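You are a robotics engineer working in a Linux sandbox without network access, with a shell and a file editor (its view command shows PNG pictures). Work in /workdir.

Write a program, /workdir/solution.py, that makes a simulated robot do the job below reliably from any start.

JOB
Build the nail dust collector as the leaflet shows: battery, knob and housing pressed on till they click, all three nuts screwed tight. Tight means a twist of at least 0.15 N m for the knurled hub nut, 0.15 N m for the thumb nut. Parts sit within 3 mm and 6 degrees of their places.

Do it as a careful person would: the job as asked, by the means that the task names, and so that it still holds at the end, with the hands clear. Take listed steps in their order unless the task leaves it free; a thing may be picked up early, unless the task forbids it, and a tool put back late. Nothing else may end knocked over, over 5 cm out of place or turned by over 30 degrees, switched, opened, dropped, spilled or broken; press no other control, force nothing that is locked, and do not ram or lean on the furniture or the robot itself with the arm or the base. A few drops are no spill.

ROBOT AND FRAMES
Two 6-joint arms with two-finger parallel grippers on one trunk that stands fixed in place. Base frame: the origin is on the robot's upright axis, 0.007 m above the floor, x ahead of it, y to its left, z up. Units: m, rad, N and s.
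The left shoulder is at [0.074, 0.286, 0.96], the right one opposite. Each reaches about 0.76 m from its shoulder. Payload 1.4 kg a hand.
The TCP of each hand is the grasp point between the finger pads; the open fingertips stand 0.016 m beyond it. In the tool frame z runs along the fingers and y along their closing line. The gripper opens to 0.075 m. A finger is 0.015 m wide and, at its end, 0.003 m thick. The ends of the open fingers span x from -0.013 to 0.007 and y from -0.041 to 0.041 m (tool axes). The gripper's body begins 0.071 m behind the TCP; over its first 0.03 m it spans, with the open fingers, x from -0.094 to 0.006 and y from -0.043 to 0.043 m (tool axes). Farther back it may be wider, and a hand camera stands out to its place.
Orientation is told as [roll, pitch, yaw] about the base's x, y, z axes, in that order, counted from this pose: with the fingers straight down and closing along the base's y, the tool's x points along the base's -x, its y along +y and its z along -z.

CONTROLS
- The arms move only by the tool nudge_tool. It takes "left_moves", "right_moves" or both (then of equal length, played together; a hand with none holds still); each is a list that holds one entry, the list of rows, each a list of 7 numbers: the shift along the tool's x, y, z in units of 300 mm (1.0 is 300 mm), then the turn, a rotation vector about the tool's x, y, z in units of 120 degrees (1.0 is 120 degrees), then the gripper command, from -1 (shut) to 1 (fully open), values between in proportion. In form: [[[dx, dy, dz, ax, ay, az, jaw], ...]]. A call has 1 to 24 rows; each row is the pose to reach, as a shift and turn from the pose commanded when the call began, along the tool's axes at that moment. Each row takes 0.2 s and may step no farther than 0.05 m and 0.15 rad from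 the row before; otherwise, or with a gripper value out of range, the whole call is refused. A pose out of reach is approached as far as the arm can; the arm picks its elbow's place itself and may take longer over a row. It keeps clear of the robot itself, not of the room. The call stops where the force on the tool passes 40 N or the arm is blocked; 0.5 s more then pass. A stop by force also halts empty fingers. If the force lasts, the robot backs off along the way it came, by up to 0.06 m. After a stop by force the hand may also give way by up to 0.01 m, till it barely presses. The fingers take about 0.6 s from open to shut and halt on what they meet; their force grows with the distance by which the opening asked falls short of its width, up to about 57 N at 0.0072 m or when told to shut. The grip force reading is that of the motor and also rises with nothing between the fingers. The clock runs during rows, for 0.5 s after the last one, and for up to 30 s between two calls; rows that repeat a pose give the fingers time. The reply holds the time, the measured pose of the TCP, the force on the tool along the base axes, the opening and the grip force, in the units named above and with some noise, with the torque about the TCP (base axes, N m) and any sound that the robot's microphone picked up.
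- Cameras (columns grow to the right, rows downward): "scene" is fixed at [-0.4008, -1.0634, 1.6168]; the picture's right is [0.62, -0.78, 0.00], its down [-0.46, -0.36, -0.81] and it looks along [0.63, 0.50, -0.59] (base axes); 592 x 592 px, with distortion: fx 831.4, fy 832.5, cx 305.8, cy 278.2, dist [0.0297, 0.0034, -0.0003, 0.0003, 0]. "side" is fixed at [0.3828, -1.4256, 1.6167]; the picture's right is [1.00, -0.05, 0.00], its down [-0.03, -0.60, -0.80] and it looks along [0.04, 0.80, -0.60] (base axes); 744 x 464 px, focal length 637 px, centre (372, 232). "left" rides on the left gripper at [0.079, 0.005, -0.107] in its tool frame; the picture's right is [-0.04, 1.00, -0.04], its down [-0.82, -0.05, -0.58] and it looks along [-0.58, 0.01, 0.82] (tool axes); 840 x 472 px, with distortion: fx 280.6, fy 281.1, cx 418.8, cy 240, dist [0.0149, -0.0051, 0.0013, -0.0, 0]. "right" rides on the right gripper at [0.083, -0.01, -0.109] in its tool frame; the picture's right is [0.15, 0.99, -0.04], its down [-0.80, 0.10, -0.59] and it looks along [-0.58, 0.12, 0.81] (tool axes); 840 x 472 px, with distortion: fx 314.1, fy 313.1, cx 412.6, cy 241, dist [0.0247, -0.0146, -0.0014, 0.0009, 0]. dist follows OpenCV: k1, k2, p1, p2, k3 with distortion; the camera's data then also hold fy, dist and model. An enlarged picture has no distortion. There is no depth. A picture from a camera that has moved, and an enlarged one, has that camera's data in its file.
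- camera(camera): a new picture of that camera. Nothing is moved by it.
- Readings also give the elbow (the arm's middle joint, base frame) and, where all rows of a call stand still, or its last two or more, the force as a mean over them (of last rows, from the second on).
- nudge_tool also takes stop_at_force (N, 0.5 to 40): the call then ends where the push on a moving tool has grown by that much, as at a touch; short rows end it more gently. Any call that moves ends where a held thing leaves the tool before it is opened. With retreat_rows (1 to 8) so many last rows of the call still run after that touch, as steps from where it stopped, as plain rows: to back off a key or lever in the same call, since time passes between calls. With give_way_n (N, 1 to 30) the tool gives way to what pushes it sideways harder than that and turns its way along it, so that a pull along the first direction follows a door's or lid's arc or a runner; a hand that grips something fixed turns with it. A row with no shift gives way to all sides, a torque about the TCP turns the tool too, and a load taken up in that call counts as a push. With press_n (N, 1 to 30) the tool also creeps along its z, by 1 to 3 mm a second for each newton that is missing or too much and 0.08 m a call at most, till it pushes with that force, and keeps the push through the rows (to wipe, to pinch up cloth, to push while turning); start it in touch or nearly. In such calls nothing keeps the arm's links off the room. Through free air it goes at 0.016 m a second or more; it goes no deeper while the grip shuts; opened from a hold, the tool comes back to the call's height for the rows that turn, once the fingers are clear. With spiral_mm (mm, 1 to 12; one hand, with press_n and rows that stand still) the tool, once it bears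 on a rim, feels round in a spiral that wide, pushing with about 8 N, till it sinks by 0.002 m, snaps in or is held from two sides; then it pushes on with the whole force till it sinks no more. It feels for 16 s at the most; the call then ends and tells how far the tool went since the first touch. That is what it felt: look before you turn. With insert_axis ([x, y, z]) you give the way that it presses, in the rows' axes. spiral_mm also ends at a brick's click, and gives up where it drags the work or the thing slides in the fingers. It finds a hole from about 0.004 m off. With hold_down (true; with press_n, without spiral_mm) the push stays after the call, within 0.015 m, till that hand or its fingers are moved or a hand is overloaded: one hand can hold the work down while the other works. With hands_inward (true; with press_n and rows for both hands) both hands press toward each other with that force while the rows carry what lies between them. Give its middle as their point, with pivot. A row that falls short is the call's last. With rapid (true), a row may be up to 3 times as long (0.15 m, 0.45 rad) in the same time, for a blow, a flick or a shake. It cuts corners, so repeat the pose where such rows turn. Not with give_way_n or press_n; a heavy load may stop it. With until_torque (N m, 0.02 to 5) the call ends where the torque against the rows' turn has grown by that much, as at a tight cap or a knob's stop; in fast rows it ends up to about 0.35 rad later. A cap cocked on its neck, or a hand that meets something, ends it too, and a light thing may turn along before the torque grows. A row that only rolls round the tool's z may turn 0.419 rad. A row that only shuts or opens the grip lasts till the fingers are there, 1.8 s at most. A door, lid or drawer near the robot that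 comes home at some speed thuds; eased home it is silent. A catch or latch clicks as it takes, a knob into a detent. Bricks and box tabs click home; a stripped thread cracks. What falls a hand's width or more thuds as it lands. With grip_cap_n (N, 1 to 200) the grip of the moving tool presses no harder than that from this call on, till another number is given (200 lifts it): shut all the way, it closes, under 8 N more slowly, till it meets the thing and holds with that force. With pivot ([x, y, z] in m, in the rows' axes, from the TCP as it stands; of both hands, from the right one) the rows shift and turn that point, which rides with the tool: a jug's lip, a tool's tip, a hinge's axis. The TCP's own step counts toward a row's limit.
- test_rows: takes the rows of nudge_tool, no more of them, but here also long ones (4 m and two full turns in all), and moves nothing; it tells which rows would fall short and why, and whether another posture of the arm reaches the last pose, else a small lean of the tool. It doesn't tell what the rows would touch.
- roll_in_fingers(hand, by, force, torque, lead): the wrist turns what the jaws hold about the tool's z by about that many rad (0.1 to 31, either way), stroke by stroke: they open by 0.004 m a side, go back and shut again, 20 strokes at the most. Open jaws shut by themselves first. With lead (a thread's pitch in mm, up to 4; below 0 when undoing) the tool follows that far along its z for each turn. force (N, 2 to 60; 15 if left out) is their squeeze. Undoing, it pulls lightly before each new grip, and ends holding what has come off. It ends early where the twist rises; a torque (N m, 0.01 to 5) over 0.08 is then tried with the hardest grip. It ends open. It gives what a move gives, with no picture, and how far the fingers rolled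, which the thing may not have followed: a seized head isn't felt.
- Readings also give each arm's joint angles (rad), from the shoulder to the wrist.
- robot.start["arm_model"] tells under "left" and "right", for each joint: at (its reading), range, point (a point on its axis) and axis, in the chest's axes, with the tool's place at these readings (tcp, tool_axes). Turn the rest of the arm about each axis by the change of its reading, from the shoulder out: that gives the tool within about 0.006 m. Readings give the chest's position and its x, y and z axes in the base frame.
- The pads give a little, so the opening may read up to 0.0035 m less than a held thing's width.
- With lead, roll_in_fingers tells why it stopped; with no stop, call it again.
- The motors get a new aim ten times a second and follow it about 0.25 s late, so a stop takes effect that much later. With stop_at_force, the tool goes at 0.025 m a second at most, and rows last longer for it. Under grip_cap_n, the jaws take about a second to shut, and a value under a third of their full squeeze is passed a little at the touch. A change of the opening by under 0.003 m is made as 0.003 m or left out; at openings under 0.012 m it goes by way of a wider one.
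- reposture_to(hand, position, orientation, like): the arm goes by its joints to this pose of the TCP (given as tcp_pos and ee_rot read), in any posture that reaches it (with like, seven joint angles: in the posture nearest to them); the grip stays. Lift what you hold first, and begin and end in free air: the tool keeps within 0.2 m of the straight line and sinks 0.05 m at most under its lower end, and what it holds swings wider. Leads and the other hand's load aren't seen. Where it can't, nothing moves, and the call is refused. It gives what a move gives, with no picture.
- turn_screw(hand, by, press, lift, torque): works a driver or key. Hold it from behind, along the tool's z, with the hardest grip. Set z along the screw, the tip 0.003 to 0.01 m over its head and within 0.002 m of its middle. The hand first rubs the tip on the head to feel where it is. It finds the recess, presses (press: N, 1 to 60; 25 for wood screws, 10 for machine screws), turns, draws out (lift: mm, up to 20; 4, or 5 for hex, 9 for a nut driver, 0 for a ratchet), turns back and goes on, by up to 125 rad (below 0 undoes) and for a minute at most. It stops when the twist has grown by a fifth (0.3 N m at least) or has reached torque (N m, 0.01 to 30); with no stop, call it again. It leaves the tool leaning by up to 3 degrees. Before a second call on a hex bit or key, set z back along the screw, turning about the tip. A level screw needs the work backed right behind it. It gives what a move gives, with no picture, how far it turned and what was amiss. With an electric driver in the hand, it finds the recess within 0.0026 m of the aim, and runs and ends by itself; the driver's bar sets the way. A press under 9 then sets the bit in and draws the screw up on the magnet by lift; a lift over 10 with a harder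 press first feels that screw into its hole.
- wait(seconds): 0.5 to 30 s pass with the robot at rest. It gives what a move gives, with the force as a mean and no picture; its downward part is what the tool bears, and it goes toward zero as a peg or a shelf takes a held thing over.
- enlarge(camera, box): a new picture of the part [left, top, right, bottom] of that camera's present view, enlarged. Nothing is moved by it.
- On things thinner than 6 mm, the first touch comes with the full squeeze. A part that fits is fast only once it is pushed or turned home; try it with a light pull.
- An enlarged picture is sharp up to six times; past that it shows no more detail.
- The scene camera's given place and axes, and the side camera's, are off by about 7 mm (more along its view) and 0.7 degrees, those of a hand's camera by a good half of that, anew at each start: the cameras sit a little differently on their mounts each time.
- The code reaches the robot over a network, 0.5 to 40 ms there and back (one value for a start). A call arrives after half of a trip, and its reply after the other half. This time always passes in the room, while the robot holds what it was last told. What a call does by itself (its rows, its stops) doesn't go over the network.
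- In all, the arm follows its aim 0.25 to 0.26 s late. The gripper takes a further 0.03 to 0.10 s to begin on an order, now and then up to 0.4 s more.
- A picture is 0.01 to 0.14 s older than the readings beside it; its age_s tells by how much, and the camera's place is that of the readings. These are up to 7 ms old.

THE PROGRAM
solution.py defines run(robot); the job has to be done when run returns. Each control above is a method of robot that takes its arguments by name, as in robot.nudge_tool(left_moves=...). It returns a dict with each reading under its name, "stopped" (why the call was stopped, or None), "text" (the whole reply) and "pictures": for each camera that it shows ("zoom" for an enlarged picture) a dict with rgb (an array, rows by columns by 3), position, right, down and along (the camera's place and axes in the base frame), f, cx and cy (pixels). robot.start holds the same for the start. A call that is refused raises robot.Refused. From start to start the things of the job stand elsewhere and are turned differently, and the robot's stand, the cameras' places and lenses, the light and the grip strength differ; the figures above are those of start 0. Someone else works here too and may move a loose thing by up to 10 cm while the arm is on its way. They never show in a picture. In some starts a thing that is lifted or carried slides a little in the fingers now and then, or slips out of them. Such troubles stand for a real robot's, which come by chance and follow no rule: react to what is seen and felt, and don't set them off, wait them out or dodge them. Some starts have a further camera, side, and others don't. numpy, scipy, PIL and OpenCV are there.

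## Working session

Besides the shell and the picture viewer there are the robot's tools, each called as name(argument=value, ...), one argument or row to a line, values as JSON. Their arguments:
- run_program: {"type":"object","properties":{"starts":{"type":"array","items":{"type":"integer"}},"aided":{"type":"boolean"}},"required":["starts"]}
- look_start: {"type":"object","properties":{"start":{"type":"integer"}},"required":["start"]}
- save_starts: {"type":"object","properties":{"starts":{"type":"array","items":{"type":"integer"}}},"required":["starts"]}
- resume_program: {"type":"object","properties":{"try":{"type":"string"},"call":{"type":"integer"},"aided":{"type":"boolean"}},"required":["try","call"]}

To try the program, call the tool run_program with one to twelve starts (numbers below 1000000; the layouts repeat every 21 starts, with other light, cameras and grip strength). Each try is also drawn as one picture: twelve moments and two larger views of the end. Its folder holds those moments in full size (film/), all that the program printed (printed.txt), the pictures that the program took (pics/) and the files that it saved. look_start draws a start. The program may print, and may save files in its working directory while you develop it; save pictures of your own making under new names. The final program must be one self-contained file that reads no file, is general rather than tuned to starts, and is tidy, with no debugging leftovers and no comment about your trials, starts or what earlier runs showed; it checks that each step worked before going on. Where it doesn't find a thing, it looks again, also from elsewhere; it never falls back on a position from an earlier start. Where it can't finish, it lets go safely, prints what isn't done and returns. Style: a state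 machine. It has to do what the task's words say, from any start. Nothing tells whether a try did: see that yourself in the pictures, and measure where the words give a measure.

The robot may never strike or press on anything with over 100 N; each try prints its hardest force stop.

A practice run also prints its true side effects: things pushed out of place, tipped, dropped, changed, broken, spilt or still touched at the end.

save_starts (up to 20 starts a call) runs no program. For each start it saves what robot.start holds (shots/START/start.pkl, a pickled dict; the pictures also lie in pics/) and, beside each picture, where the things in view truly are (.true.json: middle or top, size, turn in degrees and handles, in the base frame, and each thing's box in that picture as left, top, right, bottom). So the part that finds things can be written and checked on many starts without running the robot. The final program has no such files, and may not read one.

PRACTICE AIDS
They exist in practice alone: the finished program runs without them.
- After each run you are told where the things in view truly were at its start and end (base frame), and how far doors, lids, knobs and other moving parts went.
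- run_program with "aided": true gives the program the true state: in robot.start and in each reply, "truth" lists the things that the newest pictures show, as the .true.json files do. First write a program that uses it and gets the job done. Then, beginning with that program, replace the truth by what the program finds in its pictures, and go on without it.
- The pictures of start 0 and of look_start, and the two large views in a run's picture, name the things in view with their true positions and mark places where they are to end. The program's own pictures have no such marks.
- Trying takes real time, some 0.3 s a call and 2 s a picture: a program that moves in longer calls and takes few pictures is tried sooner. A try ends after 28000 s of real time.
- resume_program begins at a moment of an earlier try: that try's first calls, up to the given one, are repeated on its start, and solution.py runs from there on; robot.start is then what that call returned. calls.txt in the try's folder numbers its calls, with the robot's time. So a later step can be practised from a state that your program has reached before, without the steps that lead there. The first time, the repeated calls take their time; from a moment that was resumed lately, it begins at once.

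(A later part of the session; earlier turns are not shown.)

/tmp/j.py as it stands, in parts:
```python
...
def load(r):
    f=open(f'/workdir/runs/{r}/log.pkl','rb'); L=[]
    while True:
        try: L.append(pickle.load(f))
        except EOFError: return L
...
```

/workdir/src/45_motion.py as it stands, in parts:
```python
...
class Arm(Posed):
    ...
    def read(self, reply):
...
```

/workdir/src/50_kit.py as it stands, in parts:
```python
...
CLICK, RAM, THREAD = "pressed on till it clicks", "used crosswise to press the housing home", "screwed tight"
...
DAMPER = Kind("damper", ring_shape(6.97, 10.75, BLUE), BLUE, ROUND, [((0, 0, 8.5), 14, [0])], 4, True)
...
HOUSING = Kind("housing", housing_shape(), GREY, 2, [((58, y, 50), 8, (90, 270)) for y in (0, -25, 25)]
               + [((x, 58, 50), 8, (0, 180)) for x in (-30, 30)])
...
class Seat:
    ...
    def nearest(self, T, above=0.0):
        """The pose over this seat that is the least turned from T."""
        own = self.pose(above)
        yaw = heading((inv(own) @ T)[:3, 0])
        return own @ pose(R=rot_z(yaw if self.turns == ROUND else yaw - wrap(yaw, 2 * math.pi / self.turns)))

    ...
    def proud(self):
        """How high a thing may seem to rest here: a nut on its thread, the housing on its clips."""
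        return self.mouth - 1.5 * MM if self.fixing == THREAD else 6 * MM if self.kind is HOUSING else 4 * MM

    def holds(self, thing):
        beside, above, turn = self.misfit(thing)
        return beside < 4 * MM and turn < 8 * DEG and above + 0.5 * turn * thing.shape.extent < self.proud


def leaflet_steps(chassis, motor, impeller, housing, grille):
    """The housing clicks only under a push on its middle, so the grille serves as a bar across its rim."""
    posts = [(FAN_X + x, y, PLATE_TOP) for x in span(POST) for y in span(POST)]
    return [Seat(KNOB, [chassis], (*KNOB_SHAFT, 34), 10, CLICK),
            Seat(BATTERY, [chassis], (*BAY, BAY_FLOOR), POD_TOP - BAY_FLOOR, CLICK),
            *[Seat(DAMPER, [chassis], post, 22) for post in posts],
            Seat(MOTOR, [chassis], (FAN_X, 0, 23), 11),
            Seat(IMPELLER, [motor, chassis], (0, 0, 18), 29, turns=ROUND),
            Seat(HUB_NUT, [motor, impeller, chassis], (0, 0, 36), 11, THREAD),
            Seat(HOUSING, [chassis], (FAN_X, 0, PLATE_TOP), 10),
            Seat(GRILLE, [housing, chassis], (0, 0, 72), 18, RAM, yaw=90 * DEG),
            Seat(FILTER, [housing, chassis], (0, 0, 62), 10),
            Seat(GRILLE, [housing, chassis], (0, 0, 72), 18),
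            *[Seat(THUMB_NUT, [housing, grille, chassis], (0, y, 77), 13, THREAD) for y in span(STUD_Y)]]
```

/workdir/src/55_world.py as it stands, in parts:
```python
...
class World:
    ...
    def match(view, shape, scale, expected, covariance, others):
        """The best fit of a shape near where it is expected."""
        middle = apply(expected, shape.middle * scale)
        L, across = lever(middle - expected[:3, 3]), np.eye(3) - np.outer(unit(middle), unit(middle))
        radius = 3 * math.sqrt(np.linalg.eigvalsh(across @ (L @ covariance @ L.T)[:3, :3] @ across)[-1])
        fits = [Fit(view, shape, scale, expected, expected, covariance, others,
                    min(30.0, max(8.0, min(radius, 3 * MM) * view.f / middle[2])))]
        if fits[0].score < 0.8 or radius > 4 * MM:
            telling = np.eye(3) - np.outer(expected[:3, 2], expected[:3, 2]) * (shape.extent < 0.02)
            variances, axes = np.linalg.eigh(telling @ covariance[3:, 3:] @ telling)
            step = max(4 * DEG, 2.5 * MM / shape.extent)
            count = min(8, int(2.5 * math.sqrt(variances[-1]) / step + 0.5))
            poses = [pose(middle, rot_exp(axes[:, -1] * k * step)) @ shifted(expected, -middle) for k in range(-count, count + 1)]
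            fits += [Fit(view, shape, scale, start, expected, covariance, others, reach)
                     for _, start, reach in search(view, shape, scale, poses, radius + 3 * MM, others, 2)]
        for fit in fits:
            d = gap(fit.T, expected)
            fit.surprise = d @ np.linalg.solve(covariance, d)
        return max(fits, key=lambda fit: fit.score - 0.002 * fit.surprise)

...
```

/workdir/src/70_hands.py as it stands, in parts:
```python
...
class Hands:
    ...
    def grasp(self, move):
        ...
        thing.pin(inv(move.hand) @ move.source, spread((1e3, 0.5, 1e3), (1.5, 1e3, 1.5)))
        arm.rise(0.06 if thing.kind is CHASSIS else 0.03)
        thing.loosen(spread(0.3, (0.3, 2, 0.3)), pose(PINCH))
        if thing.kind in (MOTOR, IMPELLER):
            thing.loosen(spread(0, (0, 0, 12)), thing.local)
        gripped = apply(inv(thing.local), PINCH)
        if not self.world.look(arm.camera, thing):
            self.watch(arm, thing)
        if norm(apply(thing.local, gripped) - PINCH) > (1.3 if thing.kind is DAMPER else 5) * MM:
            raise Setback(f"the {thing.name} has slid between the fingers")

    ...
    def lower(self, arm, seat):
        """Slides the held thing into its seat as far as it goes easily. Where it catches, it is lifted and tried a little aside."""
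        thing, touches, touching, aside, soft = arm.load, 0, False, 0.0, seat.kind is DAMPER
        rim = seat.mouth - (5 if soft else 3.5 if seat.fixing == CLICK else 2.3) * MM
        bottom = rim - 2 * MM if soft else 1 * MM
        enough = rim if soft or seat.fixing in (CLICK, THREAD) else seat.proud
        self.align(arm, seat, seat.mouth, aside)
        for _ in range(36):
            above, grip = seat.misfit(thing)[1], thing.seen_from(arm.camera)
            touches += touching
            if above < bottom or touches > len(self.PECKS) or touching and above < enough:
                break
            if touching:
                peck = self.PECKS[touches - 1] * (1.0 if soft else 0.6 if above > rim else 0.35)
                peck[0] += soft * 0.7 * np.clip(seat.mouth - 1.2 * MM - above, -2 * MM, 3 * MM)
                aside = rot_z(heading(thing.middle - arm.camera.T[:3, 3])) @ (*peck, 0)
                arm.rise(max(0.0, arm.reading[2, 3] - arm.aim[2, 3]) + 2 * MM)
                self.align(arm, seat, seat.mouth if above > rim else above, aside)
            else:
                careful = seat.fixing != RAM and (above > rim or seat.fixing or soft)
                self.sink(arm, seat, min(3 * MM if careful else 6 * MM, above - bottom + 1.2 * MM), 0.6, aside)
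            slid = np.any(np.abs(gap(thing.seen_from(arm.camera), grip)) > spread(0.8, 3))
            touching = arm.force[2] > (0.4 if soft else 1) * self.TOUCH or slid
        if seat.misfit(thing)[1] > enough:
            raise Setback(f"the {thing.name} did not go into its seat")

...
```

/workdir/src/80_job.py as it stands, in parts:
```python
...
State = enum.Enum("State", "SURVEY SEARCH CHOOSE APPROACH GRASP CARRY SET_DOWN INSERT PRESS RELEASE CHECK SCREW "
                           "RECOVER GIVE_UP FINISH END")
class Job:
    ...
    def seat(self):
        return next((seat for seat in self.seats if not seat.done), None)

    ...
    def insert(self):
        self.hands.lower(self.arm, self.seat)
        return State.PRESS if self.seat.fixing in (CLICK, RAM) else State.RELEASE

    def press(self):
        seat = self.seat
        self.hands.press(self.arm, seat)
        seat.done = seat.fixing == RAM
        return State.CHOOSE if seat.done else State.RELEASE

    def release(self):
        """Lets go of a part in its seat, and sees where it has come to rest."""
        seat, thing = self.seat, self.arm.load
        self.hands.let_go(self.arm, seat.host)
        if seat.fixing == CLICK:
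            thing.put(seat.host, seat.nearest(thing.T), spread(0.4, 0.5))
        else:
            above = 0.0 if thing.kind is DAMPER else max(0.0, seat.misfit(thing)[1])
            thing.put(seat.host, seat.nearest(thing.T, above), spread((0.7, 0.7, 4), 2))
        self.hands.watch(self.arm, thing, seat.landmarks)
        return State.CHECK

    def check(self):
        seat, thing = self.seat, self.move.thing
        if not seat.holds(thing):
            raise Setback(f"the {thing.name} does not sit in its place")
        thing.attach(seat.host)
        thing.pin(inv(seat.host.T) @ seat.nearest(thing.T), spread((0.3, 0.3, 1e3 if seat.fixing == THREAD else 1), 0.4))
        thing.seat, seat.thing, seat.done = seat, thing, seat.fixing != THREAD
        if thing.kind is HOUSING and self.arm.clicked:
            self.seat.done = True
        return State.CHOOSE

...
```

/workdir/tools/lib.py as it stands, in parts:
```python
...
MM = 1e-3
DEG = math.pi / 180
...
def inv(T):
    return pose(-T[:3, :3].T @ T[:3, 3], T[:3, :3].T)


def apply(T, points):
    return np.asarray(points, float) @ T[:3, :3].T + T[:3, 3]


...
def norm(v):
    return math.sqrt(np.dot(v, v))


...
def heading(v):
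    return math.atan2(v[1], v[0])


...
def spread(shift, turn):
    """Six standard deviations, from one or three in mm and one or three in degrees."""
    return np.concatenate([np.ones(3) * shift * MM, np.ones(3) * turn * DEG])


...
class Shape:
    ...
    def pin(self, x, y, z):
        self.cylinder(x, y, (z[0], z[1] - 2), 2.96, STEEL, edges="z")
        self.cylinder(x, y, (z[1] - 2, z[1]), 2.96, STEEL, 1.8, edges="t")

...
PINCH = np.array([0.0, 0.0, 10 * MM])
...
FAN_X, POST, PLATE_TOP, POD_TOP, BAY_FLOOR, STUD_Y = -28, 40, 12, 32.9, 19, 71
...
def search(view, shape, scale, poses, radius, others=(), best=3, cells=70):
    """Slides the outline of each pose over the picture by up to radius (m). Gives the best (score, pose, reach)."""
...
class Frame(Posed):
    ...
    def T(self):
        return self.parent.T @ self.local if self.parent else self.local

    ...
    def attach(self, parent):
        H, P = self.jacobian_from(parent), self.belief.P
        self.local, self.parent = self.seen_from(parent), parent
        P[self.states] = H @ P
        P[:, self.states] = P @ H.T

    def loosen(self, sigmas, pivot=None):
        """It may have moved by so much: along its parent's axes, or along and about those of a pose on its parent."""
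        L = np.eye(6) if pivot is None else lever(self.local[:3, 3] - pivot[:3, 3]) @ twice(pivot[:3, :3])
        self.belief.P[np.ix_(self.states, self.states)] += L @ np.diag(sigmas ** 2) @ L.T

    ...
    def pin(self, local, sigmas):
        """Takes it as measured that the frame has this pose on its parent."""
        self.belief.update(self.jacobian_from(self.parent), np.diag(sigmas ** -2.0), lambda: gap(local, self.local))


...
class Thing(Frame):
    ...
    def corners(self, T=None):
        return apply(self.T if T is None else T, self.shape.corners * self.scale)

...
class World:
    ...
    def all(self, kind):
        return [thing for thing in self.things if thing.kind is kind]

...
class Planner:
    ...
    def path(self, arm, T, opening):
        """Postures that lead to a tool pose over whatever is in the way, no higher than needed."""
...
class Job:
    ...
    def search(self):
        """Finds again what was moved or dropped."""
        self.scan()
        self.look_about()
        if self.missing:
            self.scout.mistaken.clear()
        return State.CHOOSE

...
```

```bash
cd /workdir && f(){ ./lg $1 $2 $3 "$4" | cut -c1-135; echo; }; f 025_233 684 702 'mv|sight r thumb|fit|STATE|exam'; f 025_249 1010 1032 'mv|sight r thumb|fit|STATE|exam'
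```

```text
684 p270  fit [0.6 0.5 3.5 -0.1 1.5 -0.] lag [-0.9 -0.2 -0.3] F [-3.3 -0.4 -0.4] 
685 p270  mv r 4 F [-0.9 0.6 3.7] w 19.6 53.3 z 0.8499 
686 p271  fit [0.6 0.5 3.3 -1.1 0.8 0.] lag [-1.2 -0.4 -2.8] F [-0.9 0.6 3.7] 
687 p271  mv r 4 F [5.2 3.4 11.6] w 19.5 52.7 z 0.8494 
688 p272  fit [0.2 0.3 3.3 -2.1 -7. 0.] lag [-1.5 -0.1 -5.] F [5.2 3.4 11.6] 
688 p272  STATE release thumb nut 
689 p272  mv r 2 F [-3.6 -1.8 1.5] w 19.5 53.1 z 0.8503 
690 p272  mv r 3 F [-2.5 -0.9 0.4] w 29.4 0.0 z 0.8507 
691 p272  mv r 3 F [0.4 -0.2 -0.4] w 29.4 0.2 z 0.8696 
692 p272  mv r 1 F [0.0 -1.1 -0.3] w 29.4 0.1 z 0.8695 
693 p273  sight r thumb nut NO 0.76 sh 1.00 su 156 [0. 0. 0. 0. 0. 0.] err [-9.4 -6. 1.] tilt 0/0 
694 p274  sight r thumb nut ok 0.83 sh 1.00 su 5 [6.9 -8.6 2.3 -7.8 -23.7 0.3] err [-10.3 -17.1 -0.3] tilt 1/0 
694 p274  fit [-1.1 -11.1 3.4 19.5 -15.5 -0.] lag [-1.4 -0.8 1.8] F [0. -1.1 -0.3] 
694 p274  STATE check thumb nut 
694 p274  STATE recover thumb nut 
695 p274  mv r 0 F [-0.5 -0.6 -1.4] w 29.4 0.1 z 0.8695 
696 p274  mv r 2 F [-1.6 -0.8 -0.4] w 29.4 0.0 z 0.8699 
697 p274  mv r 3 F [0.6 0.5 0.7] w 38.4 0.0 z 0.8694 
698 p274  mv r 10 F [3.8 1.9 1.0] w 38.4 0.1 z 0.9407 
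698 p274  STATE choose thumb nut scale 0.949 cpu 84 real 1495 
698 p274  STATE approach thumb nut thumb nut right cost 0.1 seat r 0.38 tilt 8 w 22 
699 p274  mv r 3 F [2.4 1.2 0.7] w 38.4 0.0 z 0.9254 
700 p275  exam right thumb nut ok 0.75 sh 1.00 [425.7 -190.1 840.7] err [-10.7 -7.1 0.8] tilt 2/0 
700 p275  STATE check thumb nut 
700 p275  STATE choose thumb nut scale 0.949 cpu 84 real 1497 
700 p275  STATE screw thumb nut 
701 p275  mv r 16 F [1.7 0.1 1.0] w 35.4 0.0 z 0.8775 
702 p276  sight r thumb nut ok 0.83 sh 1.00 su 3 [-0.1 -0.3 0.3 5.9 3.9 2.1] err [-8.9 -6.6 0.7] tilt 0/0 
702 p276  fit [0.1 0.1 4.4 0.4 1.2 -0.] lag [0.9 0.2 -0.5] F [1.7 0.1 1.] 

1010 p349  mv r 4 F [1.7 1.5 2.9] w 19.8 51.1 z 0.851 
1011 p350  sight r thumb nut NO 0.72 sh 0.68 su 0 [0. 0. 0. 0. 0. 0.] err [7.7 1.8 -2.3] tilt 1/1 
1011 p350  fit [-1.6 -0.4 8.9 -3. 3.7 0.] lag [1.6 1. -0.4] F [1.7 1.5 2.9] 
1012 p350  mv r 4 F [0.1 0.1 6.6] w 19.8 51.1 z 0.8503 
1013 p351  sight r thumb nut NO 0.73 sh 0.68 su 0 [0. 0. 0. 0. 0. 0.] err [8.1 2.1 -2.8] tilt 0/1 
1013 p351  fit [-1.3 0.1 8.4 -2.1 1.1 0.] lag [2.5 1.2 -2.8] F [0.1 0.1 6.6] 
1013 p351  STATE release thumb nut 
1014 p351  mv r 2 F [2.1 1.8 3.2] w 19.8 51.4 z 0.8508 
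1015 p351  mv r 3 F [-0.1 0.2 -0.4] w 29.7 0.0 z 0.8512 
1016 p351  mv r 3 F [-1.2 -1.2 -1.2] w 29.7 0.0 z 0.8713 
1017 p351  mv r 1 F [-0.6 -0.8 -1.1] w 29.7 0.1 z 0.8713 
1018 p352  sight r thumb nut NO 0.14 sh 1.00 su 23 [0. 0. 0. 0. 0. 0.] err [-129.7 -7.7 9.4] tilt 0/0 
1019 p353  sight r thumb nut NO 0.30 sh 0.73 su 27 [0. 0. 0. 0. 0. 0.] err [-129.7 -7.7 9.4] tilt 0/0 
1019 p353  STATE recover thumb nut 
1020 p353  mv r 0 F [0.6 -0.2 -1.8] w 29.7 0.1 z 0.8713 
1021 p353  mv r 2 F [2.7 1.6 0.0] w 29.7 0.0 z 0.8712 
1022 p353  mv r 3 F [1.5 -0.2 -0.2] w 38.9 0.0 z 0.8711 
1023 p353  mv r 8 F [-2.8 -2.3 -1.4] w 38.9 0.0 z 0.9344 
1023 p353  STATE search thumb nut 
1028 p358  exam right thumb nut ok 0.84 sh 1.00 [383.2 53.1 720.1] err [5.9 3.4 -0.8] tilt 0/0 
1028 p358  STATE choose thumb nut scale 0.961 cpu 115 real 2259 
1028 p358  STATE approach thumb nut thumb nut right cost 0.3 seat r 0.47 tilt 7 w 22 
1029 p358  mv r 7 F [-2.1 -2.3 0.3] w 38.9 0.1 z 0.825 
1030 p359  exam right thumb nut ok 0.82 sh 1.00 [381.9 43.4 739.2] err [5.9 3.6 -0.5] tilt 0/0 
1031 p359  mv r 6 F [-1.2 -1.8 -0.9] w 38.9 0.2 z 0.7835 
1032 p360  sight r thumb nut ok 0.84 sh 1.00 su 2 [-1.1 2.1 -0.1 8.5 9.9 46.4] err [4.5 5.4 -0.2] tilt 1/0 
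1032 p360  STATE grasp thumb nut 
```

```bash
cd /workdir && f(){ ./lg $1 $2 $3 "$4" | cut -c1-135; echo; }; f 025_233 688 694 'sight'; f 025_249 998 1013 'sight r (hou|gri|cha)|fit|held|STATE'; python - <<'E'
import glob,re
for kind in ('hub nut','thumb nut'):
  out=[]
  for d in sorted(glob.glob('/workdir/runs/02[345]*')):
    L=open(d+'/my.txt').read().split('\n')
    for i,l in enumerate(L):
        if 'STATE release '+kind in l:
            a=[x for x in L[:i] if '   fit' in x][-1]; b=next((x for x in L[i:] if '   fit' in x or 'SETB' in x),'')
            g=lambda x:[float(v) for v in re.search(r'fit \[(.*?)\]',x)[1].split()][:3] if 'fit [' in x else [99,0,99]
            a,b=g(a),g(b); out.append('%.1f>%.1f'%(a[2],b[2]))
  print(kind,' '.join(out))
E
```

```text
688 p272  sight r housing ok 0.72 sh 0.21 su 1 [-0.2 0.3 0.4 -6. -1.6 -4.2] err [-10.7 -9.2 1.6] tilt 0/0 
688 p272  sight r grille ok 0.83 sh 0.44 su 4 [-0.1 -0.5 1.2 -2. -2.2 2.3] err [-10. -8.8 0.3] tilt 0/0 
688 p272  sight r chassis ok 0.75 sh 0.11 su 9 [0.9 -0.4 -0.8 5.6 3.4 3.8] err [-11.1 -10.3 1.] tilt 0/0 
693 p273  sight r housing ok 0.77 sh 0.18 su 21 [-7.1 8.1 -2. -10.5 -15.8 -6.6] err [-10.4 -8. 1.7] tilt 0/0 
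693 p273  sight r grille ok 0.63 sh 0.45 su 36 [-1. 1.9 -1.6 13.9 5.9 2.9] err [-9.8 -6.5 0.3] tilt 0/0 
693 p273  sight r chassis ok 0.40 sh 0.13 su 3 [-0.3 0.5 0.3 -4.4 -1. 0.8] err [-10. -8.3 1.1] tilt 0/0 
693 p273  sight r thumb nut NO 0.76 sh 1.00 su 156 [0. 0. 0. 0. 0. 0.] err [-9.4 -6. 1.] tilt 0/0 
694 p274  sight r housing ok 0.49 sh 0.18 su 3 [0.7 -0. 0.6 -2.8 3.6 -10.9] err [-9.3 -7.2 1.7] tilt 0/0 
694 p274  sight r grille ok 0.56 sh 0.52 su 12 [-0.8 0.6 -0.6 4.6 0.3 6.] err [-9.2 -6.5 0.4] tilt 0/0 
694 p274  sight r chassis NO 0.38 sh 0.20 su 3 [0. 0. 0. 0. 0. 0.] err [-9.6 -8.2 1.2] tilt 0/0 
694 p274  sight r thumb nut ok 0.83 sh 1.00 su 5 [6.9 -8.6 2.3 -7.8 -23.7 0.3] err [-10.3 -17.1 -0.3] tilt 1/0 

1001 p345  STATE carry thumb nut thumb nut right cost 0.8 seat r 0.46 tilt 5 w 20 
1002 p345  STATE insert thumb nut 
1003 p346  sight r housing ok 0.89 sh 0.31 su 3 [-1.2 -0.1 0.1 -0.5 -0.3 -7.8] err [6.8 1.9 0.3] tilt 0/0 
1003 p346  sight r grille ok 0.76 sh 0.51 su 16 [-0.4 0.7 -1.7 2.8 -1.5 5.2] err [6.6 2. -3.2] tilt 0/0 
1003 p346  sight r chassis ok 0.68 sh 0.14 su 3 [-0. -0.1 0.1 -1.7 0.6 -2.1] err [7. 2.3 -1.4] tilt 0/0 
1003 p346  held thumb nut ok 0.68/0.84 err [7.8 2.1 -2.] tilt 1/2 
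1003 p346  fit [-4.9 -4.9 29.8 6.5 -7.7 -0.] lag [0.6 -0.3 2.1] F [0.5 0.4 -0.9] 
1005 p347  sight r housing ok 0.85 sh 0.32 su 6 [0.3 1.2 0.4 -1.3 2.5 -1.6] err [6.7 2.6 0.1] tilt 0/0 
1005 p347  sight r grille ok 0.77 sh 0.51 su 7 [-0.4 0.6 -0.8 1.5 -1.7 0.4] err [6.8 2.7 -3.1] tilt 0/0 
1005 p347  sight r chassis ok 0.64 sh 0.14 su 8 [-0.1 -0.2 -0. -1.9 -0.5 -2.6] err [7.1 2.6 -1.5] tilt 0/0 
1005 p347  held thumb nut ok 0.71/0.84 err [7.3 2.6 -3.3] tilt 0/1 
1005 p347  fit [0.6 -1.6 18.7 1.2 -6. -0.] lag [0.8 0.6 -1.2] F [-1.3 -0.6 0.3] 
1007 p348  sight r housing ok 0.84 sh 0.31 su 5 [0.5 1. 0.4 -1.1 2.2 1.1] err [6.6 2.8 0.] tilt 0/0 
1007 p348  sight r grille ok 0.78 sh 0.50 su 5 [-0.3 0.5 -0.5 1.6 -1.4 -1.] err [6.7 3.1 -3.1] tilt 0/0 
1007 p348  sight r chassis ok 0.70 sh 0.13 su 6 [0. -0.3 -0.2 -0.3 -0. -1.] err [7. 2.9 -1.6] tilt 0/0 
1007 p348  held thumb nut ok 0.70/0.84 err [7.8 2.9 -2.8] tilt 0/1 
1007 p348  fit [0.2 0.3 15.2 -2.9 -3.9 0.] lag [1.2 -0.1 -1.1] F [0. -0.2 -0.3] 
1009 p349  sight r housing ok 0.83 sh 0.31 su 9 [0.5 -1.4 0.3 1.5 1.9 4.3] err [6.8 2.7 -0.1] tilt 0/0 
1009 p349  sight r grille ok 0.77 sh 0.49 su 3 [-0.2 0.2 -0.3 -0. -1.5 -0.] err [7. 2.8 -3.1] tilt 0/0 
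1009 p349  sight r chassis ok 0.66 sh 0.14 su 6 [-0.1 -0.1 -0.1 -1.2 -0.3 -1.] err [7.4 2.5 -1.6] tilt 0/0 
1009 p349  held thumb nut ok 0.68/0.84 err [7.9 2. -3.3] tilt 1/1 
1009 p349  fit [-0.1 0.8 12.8 -0.5 3.6 0.] lag [0.5 0.6 -1.7] F [0.1 -0.9 0.4] 
1011 p350  sight r housing ok 0.82 sh 0.35 su 9 [0.5 -0.1 0.4 -0.2 2.4 0.7] err [7. 2.5 -0.2] tilt 0/0 
1011 p350  sight r grille ok 0.76 sh 0.47 su 3 [-0.2 0. -0.4 -0.4 -1.5 0.5] err [7.2 2.7 -3.2] tilt 0/0 
1011 p350  sight r chassis ok 0.64 sh 0.15 su 4 [-0.4 0.2 0.3 -1.2 -0.5 0.4] err [7.6 2.5 -1.7] tilt 0/0 
1011 p350  held thumb nut ok 0.71/0.84 err [7.7 1.8 -2.3] tilt 1/1 
1011 p350  fit [-1.6 -0.4 8.9 -3. 3.7 0.] lag [1.6 1. -0.4] F [1.7 1.5 2.9] 
1013 p351  sight r housing ok 0.81 sh 0.35 su 10 [0.8 -0.2 0.4 0. 2.7 0.1] err [7.2 2.5 -0.3] tilt 0/0 
1013 p351  sight r grille ok 0.75 sh 0.45 su 2 [-0.2 0.2 -0.2 0.5 -1.3 -0.4] err [7.3 2.8 -3.1] tilt 0/0 
1013 p351  sight r chassis ok 0.63 sh 0.15 su 4 [-0.1 -0.2 -0.1 -0.3 -0.3 -1.7] err [7.7 2.4 -1.7] tilt 0/0 
1013 p351  held thumb nut ok 0.72/0.84 err [8.1 2.1 -2.8] tilt 0/1 
1013 p351  fit [-1.3 0.1 8.4 -2.1 1.1 0.] lag [2.5 1.2 -2.8] F [0.1 0.1 6.6] 
1013 p351  STATE release thumb nut 

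hub nut 4.4>5.0 5.0>5.4 5.0>5.9 5.1>5.8 5.5>5.8 6.0>6.7 5.8>6.4 5.5>5.9 6.5>7.2 4.8>5.4 6.0>6.6 4.7>4.7 3.9>4.2 6.3>6.9 4.6>5.2 6.8>7.0 4.3>5.1 5.8>6.1 4.1>4.7 5.0>5.4 4.0>4.4 5.4>5.9 5.2>5.7 5.3>5.7 7.5>7.3 6.3>6.3 4.3>4.9 5.9>6.4 5.2>5.4 6.6>7.2
thumb nut 3.9>4.4 5.4>5.6 5.7>6.5 5.9>6.3 5.1>5.7 9.2>99.0 4.7>4.9 4.7>5.0 4.0>4.4 5.8>6.3 4.1>4.9 4.0>4.7 3.9>4.5 5.9>6.3 7.8>8.2 4.7>5.8 5.8>3.8 5.3>5.7 6.8>7.1 5.1>5.7 4.0>4.7 3.2>3.7 4.5>4.6 6.8>7.8 6.4>6.9 4.4>5.2 5.8>5.9 3.6>4.9 3.6>3.6 6.0>6.8 6.8>7.5 4.6>4.4 5.3>5.6 3.3>3.4 4.4>5.1 4.3>4.4 4.8>5.1 5.6>5.5 6.0>6.4 5.9>6.5 4.7>4.8 4.8>5.4 4.3>4.8 6.7>6.6 7.8>7.9 5.0>5.2 6.3>6.6 3.7>4.1 5.7>6.1 6.0>6.3 8.4>99.0 3.9>4.6 3.3>3.9 5.0>5.8 6.1>6.2 7.8>8.2
```

```bash
cd /workdir && cat > tools/nutstat.py <<'E'
import glob,re,sys,numpy as np
np.set_printoptions(precision=1,suppress=True)
vec=lambda x,k:np.array([float(v) for v in re.search(k+r' \[(.*?)\]',x)[1].split()])
for kind,marks in (('thumb nut',('housing','grille','chassis')),('hub nut',('motor','impeller','chassis'))):
  R=[]
  for d in sorted(glob.glob('/workdir/runs/'+sys.argv[1]+'*')):
    L=open(d+'/my.txt').read().split('\n')
    for i,l in enumerate(L):
        if 'STATE release '+kind in l:
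            W=L[i-12:i]; last=lambda p:([x for x in W if re.search(p,x) and ('err' in x or p=='   fit')] or [None])[-1]
            a=vec(last('   fit'),'fit'); n=last('held'); m=[last('sight . '+k) for k in marks]
            if not n or not all(m): continue
            n=vec(n,'err'); m=[vec(x,'err') for x in m]; sc=float(re.findall(r'scale ([\d.]+)','\n'.join(L[:i]))[-1])
            R.append([a[2],a[2]-(n-m[0])[2],(n-m[0])[2],(m[1]-m[0])[2],(m[2]-m[0])[2],np.linalg.norm(a[:2]),np.linalg.norm((n-m[0])[:2]),sc*100])
            if a[2]>6.5 or a[2]<3.8: print(d[-12:],kind,np.array(R[-1]))
  R=np.array(R); print(kind,'believed true nut-host m1-host chassis-host beside laterr scale\n',R.mean(0),R.std(0)); print(np.corrcoef(R.T)[0].round(2).tolist())
E
python tools/nutstat.py '02[345]'; cat src/40_belief.py | sed -n 30,85p
```

```text
023_start198 thumb nut [ 9.2 10.3 -1.1 -0.8 -0.9  1.8  1.3 93. ]
023_start209 thumb nut [  7.8   8.3  -0.5   0.   -0.9   0.3   1.6 100.6]
024_start196 thumb nut [ 6.8  6.9 -0.1  0.1 -0.3  0.1  1.3 93. ]
024_start216 thumb nut [ 3.2  4.3 -1.1 -0.4 -0.1  0.3  1.1 93.1]
024_start220 thumb nut [ 6.8  7.6 -0.8 -0.1 -0.6  0.3  0.8 94.7]
024_start225 thumb nut [ 3.6  6.1 -2.5 -0.5  0.   2.1  1.6 96.9]
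024_start225 thumb nut [ 3.6  3.9 -0.3  0.8  1.   0.1  0.9 97. ]
024_start226 thumb nut [ 6.8  7.8 -1.  -0.4 -0.7  0.4  1.2 98.8]
025_start233 thumb nut [ 3.3  5.4 -2.1 -1.3 -0.6  0.4  1.6 95. ]
025_start244 thumb nut [  6.7   7.3  -0.6  -0.4   0.4   0.5   0.6 102.1]
025_start244 thumb nut [  7.8   8.8  -1.   -0.3   0.4   0.6   0.9 102. ]
025_start248 thumb nut [ 3.7  4.8 -1.1 -0.6  0.1  0.3  0.2 94.7]
025_start249 thumb nut [ 8.4 10.9 -2.5 -2.8 -1.4  1.3  1.  96. ]
025_start250 thumb nut [ 3.3  5.6 -2.3 -1.7 -1.   1.2  2.8 94. ]
025_start251 thumb nut [  7.8   8.   -0.2   0.2  -0.9   0.3   0.1 100.4]
thumb nut believed true nut-host m1-host chassis-host beside laterr scale
 [ 5.3  6.3 -1.  -0.5 -0.5  0.6  1.1 96.4] [1.3 1.3 0.8 0.8 0.6 0.4 0.5 2.8]
[1.0, 0.8, 0.31, 0.19, -0.06, -0.03, -0.21, 0.29]
024_start223 hub nut [  6.8   7.   -0.2  -0.5   0.1   0.4   0.3 102.2]
025_start244 hub nut [  7.5   6.9   0.6  -0.5   0.    0.3   0.5 102. ]
025_start251 hub nut [  6.6   7.3  -0.7  -0.6  -0.4   0.6   0.5 100.3]
hub nut believed true nut-host m1-host chassis-host beside laterr scale
 [ 5.4  5.8 -0.5 -0.2  0.1  0.5  0.5 97. ] [0.9 0.9 0.5 0.4 0.4 0.2 0.2 3.1]
[1.0, 0.83, 0.3, -0.14, -0.35, -0.37, -0.3, 0.58]
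            change = gain @ (information @ (residual() + H @ done) + pull) - done
            done += change
            for member in self.members:
                member.correct(change[member.states])
        self.P -= gain @ information @ PH.T
        self.P = (self.P + self.P.T) / 2


class Posed:
    """Something with a pose T, and a jacobian that tells how the filter's state nudges it."""
    scaled = False

    def seen_from(self, other):
        return inv(other.T) @ self.T

    def jacobian_from(self, other):
        T = other.T
        return twice(T[:3, :3].T) @ (self.jacobian() - lever(self.T[:3, 3] - T[:3, 3]) @ other.jacobian())


class Frame(Posed):
    """An uncertain pose that rides on a parent, or stands in the base frame."""

    def __init__(self, belief, parent, local, sigmas):
        self.belief, self.parent, self.local = belief, parent, local
        self.states = belief.enlist(self, sigmas)

    @property
    def T(self):
        return self.parent.T @ self.local if self.parent else self.local

    def correct(self, change):
        self.local = nudged(self.local, change)

    def jacobian(self):
        J, R = np.zeros((6, Belief.SIZE)), np.eye(3)
        if self.parent:
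            R = self.parent.T[:3, :3]
            J = lever(R @ self.local[:3, 3]) @ self.parent.jacobian()
        J[:, self.states] = twice(R)
        return J

    def attach(self, parent):
        H, P = self.jacobian_from(parent), self.belief.P
        self.local, self.parent = self.seen_from(parent), parent
        P[self.states] = H @ P
        P[:, self.states] = P @ H.T

    def loosen(self, sigmas, pivot=None):
        """It may have moved by so much: along its parent's axes, or along and about those of a pose on its parent."""
        L = np.eye(6) if pivot is None else lever(self.local[:3, 3] - pivot[:3, 3]) @ twice(pivot[:3, :3])
        self.belief.P[np.ix_(self.states, self.states)] += L @ np.diag(sigmas ** 2) @ L.T

    def put(self, parent, T, sigmas):
        self.parent, self.local = parent, inv(parent.T) @ T
        self.belief.P[self.states] = self.belief.P[:, self.states] = 0.0
```

```bash
cd /workdir && python - <<'E'
import sys; sys.path.insert(0,'tools'); from ed import *
sub('src/50_kit.py','(0, y, 77), 13, THREAD)','(0, y, 77), 11.7, THREAD)')
sub('src/50_kit.py','''        return beside < 4 * MM and turn < 8 * DEG and above + 0.5 * turn * thing.shape.extent < self.proud
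''','''        return beside < 4 * MM and turn < 8 * DEG and above + 0.5 * turn * thing.shape.extent < self.proud

    def take(self, thing, home):
        """Enters that a thing is in this seat, and whether it is all the way down."""
        thing.attach(self.host)
        thing.loosen(spread((0, 0, 3 * home), 0))
        thing.pin(inv(self.host.T) @ self.nearest(thing.T), spread((0.3, 0.3, 0.4 if home else 1e3), 0.4))
        thing.seat, self.thing = self, thing
''')
sub('src/80_job.py','''        thing.attach(seat.host)
        thing.pin(inv(seat.host.T) @ seat.nearest(thing.T), spread((0.3, 0.3, 1e3 if seat.fixing == THREAD else 1), 0.4))
        thing.seat, seat.thing, seat.done = seat, thing, seat.fixing != THREAD
''','''        seat.done = seat.fixing != THREAD
        seat.take(thing, home=self.arm.clicked if thing.kind is HOUSING else seat.done)
''')
sub('src/80_job.py','''        seat.done = seat.fixing == RAM
        return State.CHOOSE if seat.done else State.RELEASE
''','''        if seat.fixing == CLICK:
            return State.RELEASE
        seat.host.seat.take(seat.host, home=True)
        seat.done = True
        return State.CHOOSE
''')
sub('src/70_hands.py','''        rim = seat.mouth - (5 if soft else 3.5 if seat.fixing == CLICK else 2.3) * MM
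        bottom = rim - 2 * MM if soft else 1 * MM
        enough = rim if soft or seat.fixing in (CLICK, THREAD) else seat.proud
''','''        partway = seat.fixing in (CLICK, THREAD)
        rim = seat.mouth - (5 if soft else 3.5 if partway else 2.3) * MM
        bottom = rim - 2 * MM if soft else 1 * MM
        enough = rim if soft or partway else seat.proud
''')
sub('src/70_hands.py','''            if touching:
                peck =''','''            if touching:
                enough += 0.15 * MM * (seat.fixing == THREAD)
                peck =''')
sub('src/70_hands.py','''        if norm(apply(thing.local, gripped) - PINCH) > (1.3 if thing.kind is DAMPER else 5) * MM:
''','''        slide = apply(thing.local, gripped) - PINCH
        if norm(slide) > 5 * MM or thing.kind is DAMPER and slide @ arm.T[2, :3] < -2 * MM:
''')
sub('src/55_world.py','fit.score - 0.002 * fit.surprise)','fit.score - 0.002 * fit.surprise / max(fit.share, 0.25))')
E
ls runs/025_start249 | head -20; ls runs | tail -3; head -c 600 runs/025_start249/printed.txt; tail -3 runs/025_start249/calls.txt | cut -c1-200
```

```text
calls.txt
film
film.png
fits.pkl
log.pkl
my.txt
pics
printed.txt
solution.py
025_start249
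025_start250
025_start251
INSERT: the right arm was stopped: stopped in row 1 (right hand): the held thing left the tool; the commanded pose is now the measured one
RELEASE: the thumb nut is not where it was expected
The dust collector is built.
1165 1501.5 s nudge_tool
1166 1505.7 s nudge_tool
1167 1507.6 s nudge_tool
```

```bash
cd /workdir && python - <<'E'
import glob,re,numpy as np,collections,pickle
vec=lambda x,k:np.array([float(v) for v in re.search(k+r' \[(.*?)\]',x)[1].split()])
R=collections.defaultdict(list)
for d in sorted(glob.glob('/workdir/runs/02[45]*')):
    L=open(d+'/my.txt').read().split('\n')
    for i,l in enumerate(L):
        if 'STATE check' in l and '   fit' in L[i-1]: R[l.split('check ')[1].strip()].append(vec(L[i-1],'fit')[2])
for k,v in R.items(): print(k,len(v),'median %.1f sd %.1f'%(np.median(v),np.std(v)))
# true foot heights over the chassis foot, by true scale
F=collections.defaultdict(list)
for d in sorted(glob.glob('/workdir/runs/025*')):
    f=open(d+'/log.pkl','rb'); last={}
    try:
        while True:
            for t in pickle.load(f)[2].get('truth') or []: last[t['name']]=t
    except EOFError: pass
    c=last['collector chassis']; s=c['size'][0]/.2
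    for k,t in last.items(): F[k].append((np.array(t['foot_top_z'])-c['foot_top_z'][0])/s*1e3)
for k,v in F.items(): print(k,np.median(v,0).round(1),np.mean(v,0).round(1),np.std(v,0).round(1))
print(last['top grille'])
E
ls runs/025_start244/film; python -c "
import cv2;print(cv2.imread('/workdir/runs/025_start244/film.png').shape)"
```

```text
knob 24 median -0.2 sd 0.3
battery 23 median 0.0 sd 0.7
damper 88 median 0.2 sd 0.3
motor 21 median 0.1 sd 0.2
impeller 21 median -0.2 sd 0.2
hub nut 21 median 5.7 sd 0.9
housing 20 median 2.8 sd 0.3
filter 20 median 1.5 sd 0.6
grille 19 median 0.9 sd 0.4
thumb nut 40 median 5.5 sd 1.2
00_0s.png
01_45s.png
02_90s.png
03_133s.png
04_212s.png
05_329s.png
06_512s.png
07_672s.png
08_828s.png
09_969s.png
10_1196s.png
11_1401s.png
(1000, 1280, 3)Traceback (most recent call last):
  File "<stdin>", line 18, in <module>
KeyError: 'foot_top_z'
```

```bash
cd /workdir && python - <<'E'
import glob,re,numpy as np,collections,pickle
F=collections.defaultdict(list)
for d in sorted(glob.glob('/workdir/runs/025*')):
    f=open(d+'/log.pkl','rb'); last={}
    try:
        while True:
            for t in pickle.load(f)[2].get('truth') or []: last[t['name']]=t
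    except EOFError: pass
    c=last['collector chassis']; s=c['size'][0]/.2
    for k,t in last.items():
        if 'foot_top_z' in t: F[k].append((np.array(t['foot_top_z'])-c['foot_top_z'][0])/s*1e3)
for k,v in F.items(): print(k,np.median(v,0).round(1),np.mean(v,0).round(1),np.std(v,0).round(1))
print([t for t in last.values() if 'foot_top_z' not in t][:3]); print(last['top grille'])
E
./lg 025_244 600 800 'STATE (insert|release|press)' | head
```

```text
collector chassis [ 0.  43.9] [ 0.  43.9] [0.  0.5]
fan damper [11.9 23. ] [12.1 23. ] [0.4 0.4]
fan motor [23.  70.1] [23.  70.1] [0.4 0.3]
impeller [40.8 59. ] [40.8 58.9] [0.4 0.6]
pleated filter [ 75.3 101.1] [ 75.3 101. ] [0.5 0.6]
top grille [ 86.2 104.2] [ 86.2 104. ] [0.5 0.5]
battery pack [18.1 62.4] [18.2 62.3] [0.4 0.6]
speed knob [34.2 50.2] [34.1 50.2] [0.4 0.4]
knurled hub nut [59.  71.1] [58.9 71.1] [0.6 0.3]
fan housing [ 12.2 102.1] [ 12.3 102.1] [0.5 0.6]
thumb nut [ 90.2 103.2] [ 90.1 103.1] [0.5 0.6]
fan board [0.  8.4] [-0.1  8.3] [0.3 0.7]
filter board [0.  8.4] [-0.1  8.3] [0.3 0.7]
dust collector leaflet [  0.  278.5] [-1.000e-01  2.733e+02] [ 0.3 10.1]
[{'name': 'towel', 'centre': [0.79, 0.262, 0.764], 'corners': [[0.65, 0.237, 0.755], [0.861, 0.221, 0.784], [0.893, 0.299, 0.746], [0.637, 0.272, 0.755]], 'top_z': 0.809, 'own_corners': [[0.893, 0.299, 0.746], [0.798, 0.266, 0.744], [0.628, 0.261, 0.764], [0.86, 0.321, 0.759]], 'lies_open': 0.3}]
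{'name': 'top grille', 'centre': [0.536, -0.18, 0.837], 'size': [0.125, 0.161, 0.018], 'yaw': -85.0, 'tilt': 0, 'foot_top_z': [0.828, 0.846]}
619 p225  STATE insert filter 
634 p233  STATE release filter 
649 p238  STATE insert grille 
674 p251  STATE release grille 
690 p256  STATE insert thumb nut 
701 p262  STATE release thumb nut 
```

```bash
cd /workdir && python - <<'E'
import sys; sys.path.insert(0,'tools'); from ed import *
f='src/50_kit.py'
sub(f,'(FAN_X, 0, PLATE_TOP), 10),','(FAN_X, 0, 13.3), 9),')
sub(f,'(0, 0, 72), 18','(0, 0, 72.8), 17',0)
sub(f,'(0, 0, 62), 10)','(0, 0, 62.7), 10)')
sub(f,'(0, y, 77), 11.7,','(0, y, 76.8), 11.9,')
sub(f,'''here: a nut on its thread, the housing on its clips."""
        return self.mouth - 1.5 * MM if self.fixing == THREAD else 6 * MM if self.kind is HOUSING else 4 * MM''','''here. A nut rests on its thread."""
        return self.mouth - 1.5 * MM if self.fixing == THREAD else 4 * MM''')
E
python - <<'E'
import pickle,glob,json
T=json.load(open(glob.glob('/workdir/shots/0/pics/*side.true.json')[0])); T=T if isinstance(T,list) else T.get('things',T)
for t in T:
    if 'leaf' in t['name'] or 'board' in t['name']: print(t)
for d in sorted(glob.glob('/workdir/runs/0*')):
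    if int(d.split('start')[1].split('_')[0])%21==0:
        print(d)
        try:
            f=open(d+'/log.pkl','rb'); last={}
            while True:
                for t in pickle.load(f)[2].get('truth') or []: last[t['name']]=t
        except (EOFError,FileNotFoundError): pass
        print(last.get('dust collector leaflet'))
E
cat src/20_shape.py | sed -n 118,166p
```

```text
{'name': 'fan board', 'centre': [0.592, -0.03, 0.737], 'size': [0.269, 0.269, 0.007], 'yaw': -106.0, 'tilt': 0, 'foot_top_z': [0.733, 0.741], 'box': [361, 155, 480, 223]}
/workdir/runs/013_start105
None
        return self

    def hits(self, eye, points):
        """For each solid and ray from the eye, where the ray enters: 1 is at its point, inf is a miss."""
        along = (self.normals @ (points - eye).T).astype(np.float32)
        along[np.abs(along) < 1e-9] = 1e-9
        t = (self.offsets - self.normals @ eye).astype(np.float32)[:, None] / along
        inward, outward = np.where(along < 0, t, -np.inf), np.where(along > 0, t, np.inf)
        spans = list(zip(self.first, [*self.first[1:], None]))
        enter = np.array([inward[a:b].max(0) for a, b in spans])
        leave = np.array([outward[a:b].min(0) for a, b in spans])
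        return np.where((enter < leave) & (enter > 0), enter, np.inf)

    def distance(self, points):
        """How far at least the points are from the shape; below zero inside it."""
        beyond = points @ self.normals.T - self.offsets
        return np.maximum.reduceat(beyond, self.first, axis=1).min(1)

    def outline(self, eye):
        """Edge points as seen from the eye: places, directions across the edge, materials, and which are in view."""
        ray = eye - self.anchor
        across = np.cross(self.tangent, ray)
        clear = np.linalg.norm(across, axis=1)
        across, ray = unit(across), unit(ray)
        f1, f2 = np.sum(self.n1 * ray, 1), np.sum(self.n2 * ray, 1)
        drawn, smooth = self.owner < 0, self.side != 0
        outward = np.where(drawn[:, None], self.n2, self.n1 + self.n2)
        across *= np.where(smooth, self.side, np.sign(np.sum(across * outward, 1) + 1e-9))[:, None]
        crease = ~drawn & ~smooth & (f1 > 0.15) & (f2 > 0.15) & (self.radius < 1.1 * MM)
        shown = np.where(drawn, f1 > 0.2, np.where(smooth, clear > 2.5 * self.radius, (f1 * f2 < 0) | crease))
        grazing = np.minimum(self.radius / np.maximum(clear, 1e-9), 0.9)[:, None]
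        toward = unit(ray - self.tangent * np.sum(ray * self.tangent, 1)[:, None])
        points = self.anchor + self.radius[:, None] * np.where(
            crease[:, None], unit(outward), across * np.sqrt(1 - grazing ** 2) + toward * grazing)
        return points, across, np.where(crease, CREASE, self.material), shown


def separation(a, b, limit):
    """About how far apart two bodies (shape, scale, pose) are, up to the limit."""
    for (shape, scale, T), (other, other_scale, other_T) in ((a, b), (b, a)):
        relative = inv(T) @ other_T
        if norm(apply(relative, other.middle * other_scale) - shape.middle * scale) > (
                shape.extent * scale + other.extent * other_scale + limit):
            break
        points = apply(relative, other.probes * other_scale) / scale
        points = points[np.all((points > shape.low - abs(limit)) & (points < shape.high + abs(limit)), 1)]
        if len(points):
            limit = min(limit, shape.distance(points).min() * scale)
    return limit
```

View /workdir/runs/025_start244/film.png

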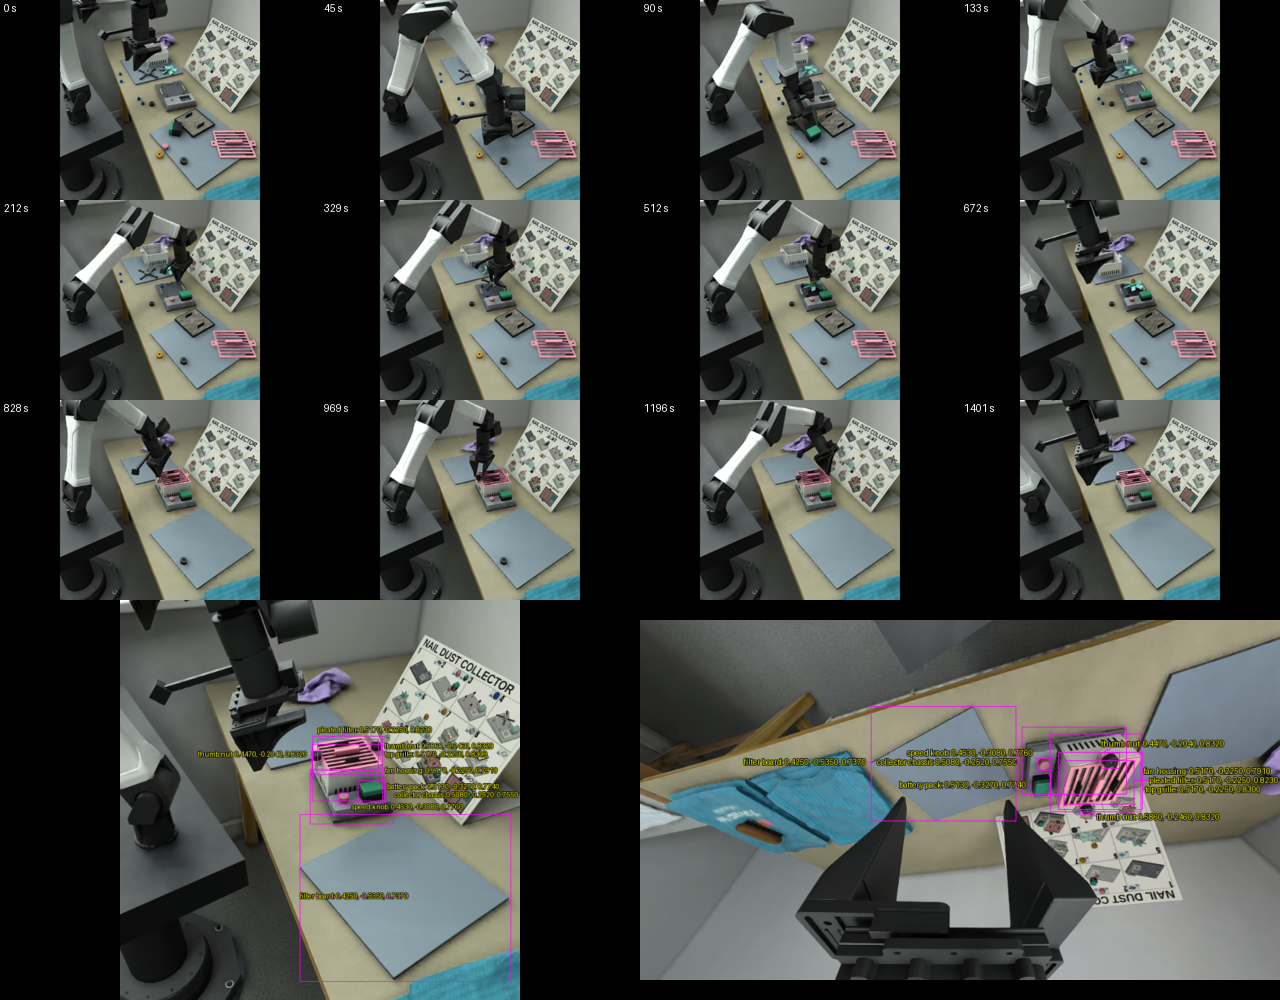

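```bash
cd /workdir && export OMP_NUM_THREADS=1 && cat src/*.py > tools/lib.py && python - <<'E'
import sys,pickle; sys.path.insert(0,'tools')
from lib import *; import top
np.set_printoptions(precision=3,suppress=True)
W=pickle.load(open('/tmp/world105.pkl','rb'))[0]
for t in W.things:
    if t.name in('leaflet','damper','housing','chassis'): print(t.name,t.known,t.middle,heading(t.T[:3,0])/DEG)
L=[t for t in W.things if t.name=='leaflet'][0]; print(L.corners())
for b in W.boards: print(apply(b.T,b.shape.corners)[:4])
cv2.imwrite('/tmp/m.png',top.top(W))
E
cat src/00_geometry.py | grep -n "^def" 
```

```text
chassis True [ 0.572 -0.282  0.761] -107.03938820558993
leaflet True [ 0.802 -0.346  0.874] -106.75483246643032
housing True [0.666 0.013 0.793] 86.27056881253468
damper True [ 0.763 -0.041  0.742] -116.58575657972371
damper True [ 0.429 -0.034  0.738] 7.190925313177755
damper True [0.564 0.006 0.744] 0.32053317102953705
damper True [0.564 0.149 0.739] 0.48877644021207994
[[ 0.793 -0.123  0.745]
 [ 0.672 -0.525  0.744]
 [ 0.814 -0.569  1.001]
 [ 0.935 -0.167  1.003]
 [ 0.791 -0.123  0.746]
 [ 0.67  -0.525  0.745]
 [ 0.812 -0.569  1.002]
 [ 0.933 -0.166  1.004]]
[[ 0.433 -0.117  0.737]
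 [ 0.69  -0.19   0.737]
 [ 0.763  0.068  0.737]
 [ 0.505  0.14   0.737]]
[[ 0.31  -0.647  0.737]
 [ 0.561 -0.737  0.737]
 [ 0.651 -0.486  0.737]
 [ 0.4   -0.396  0.737]]
19:def rot_x(a):
24:def rot_y(a):
29:def rot_z(a):
34:def rot_exp(w):
38:def rot_log(R):
46:def pose(p=(0, 0, 0), R=None):
54:def inv(T):
58:def apply(T, points):
62:def shifted(T, d):
66:def raised(T, dz):
70:def nudged(T, d):
76:def gap(A, B):
81:def norm(v):
85:def unit(v):
90:def wrap(a, period=2 * math.pi):
94:def heading(v):
98:def lean(T):
102:def hand_axes(yaw, tilt):
107:def twice(R):
111:def lever(r):
118:def spread(shift, turn):
```

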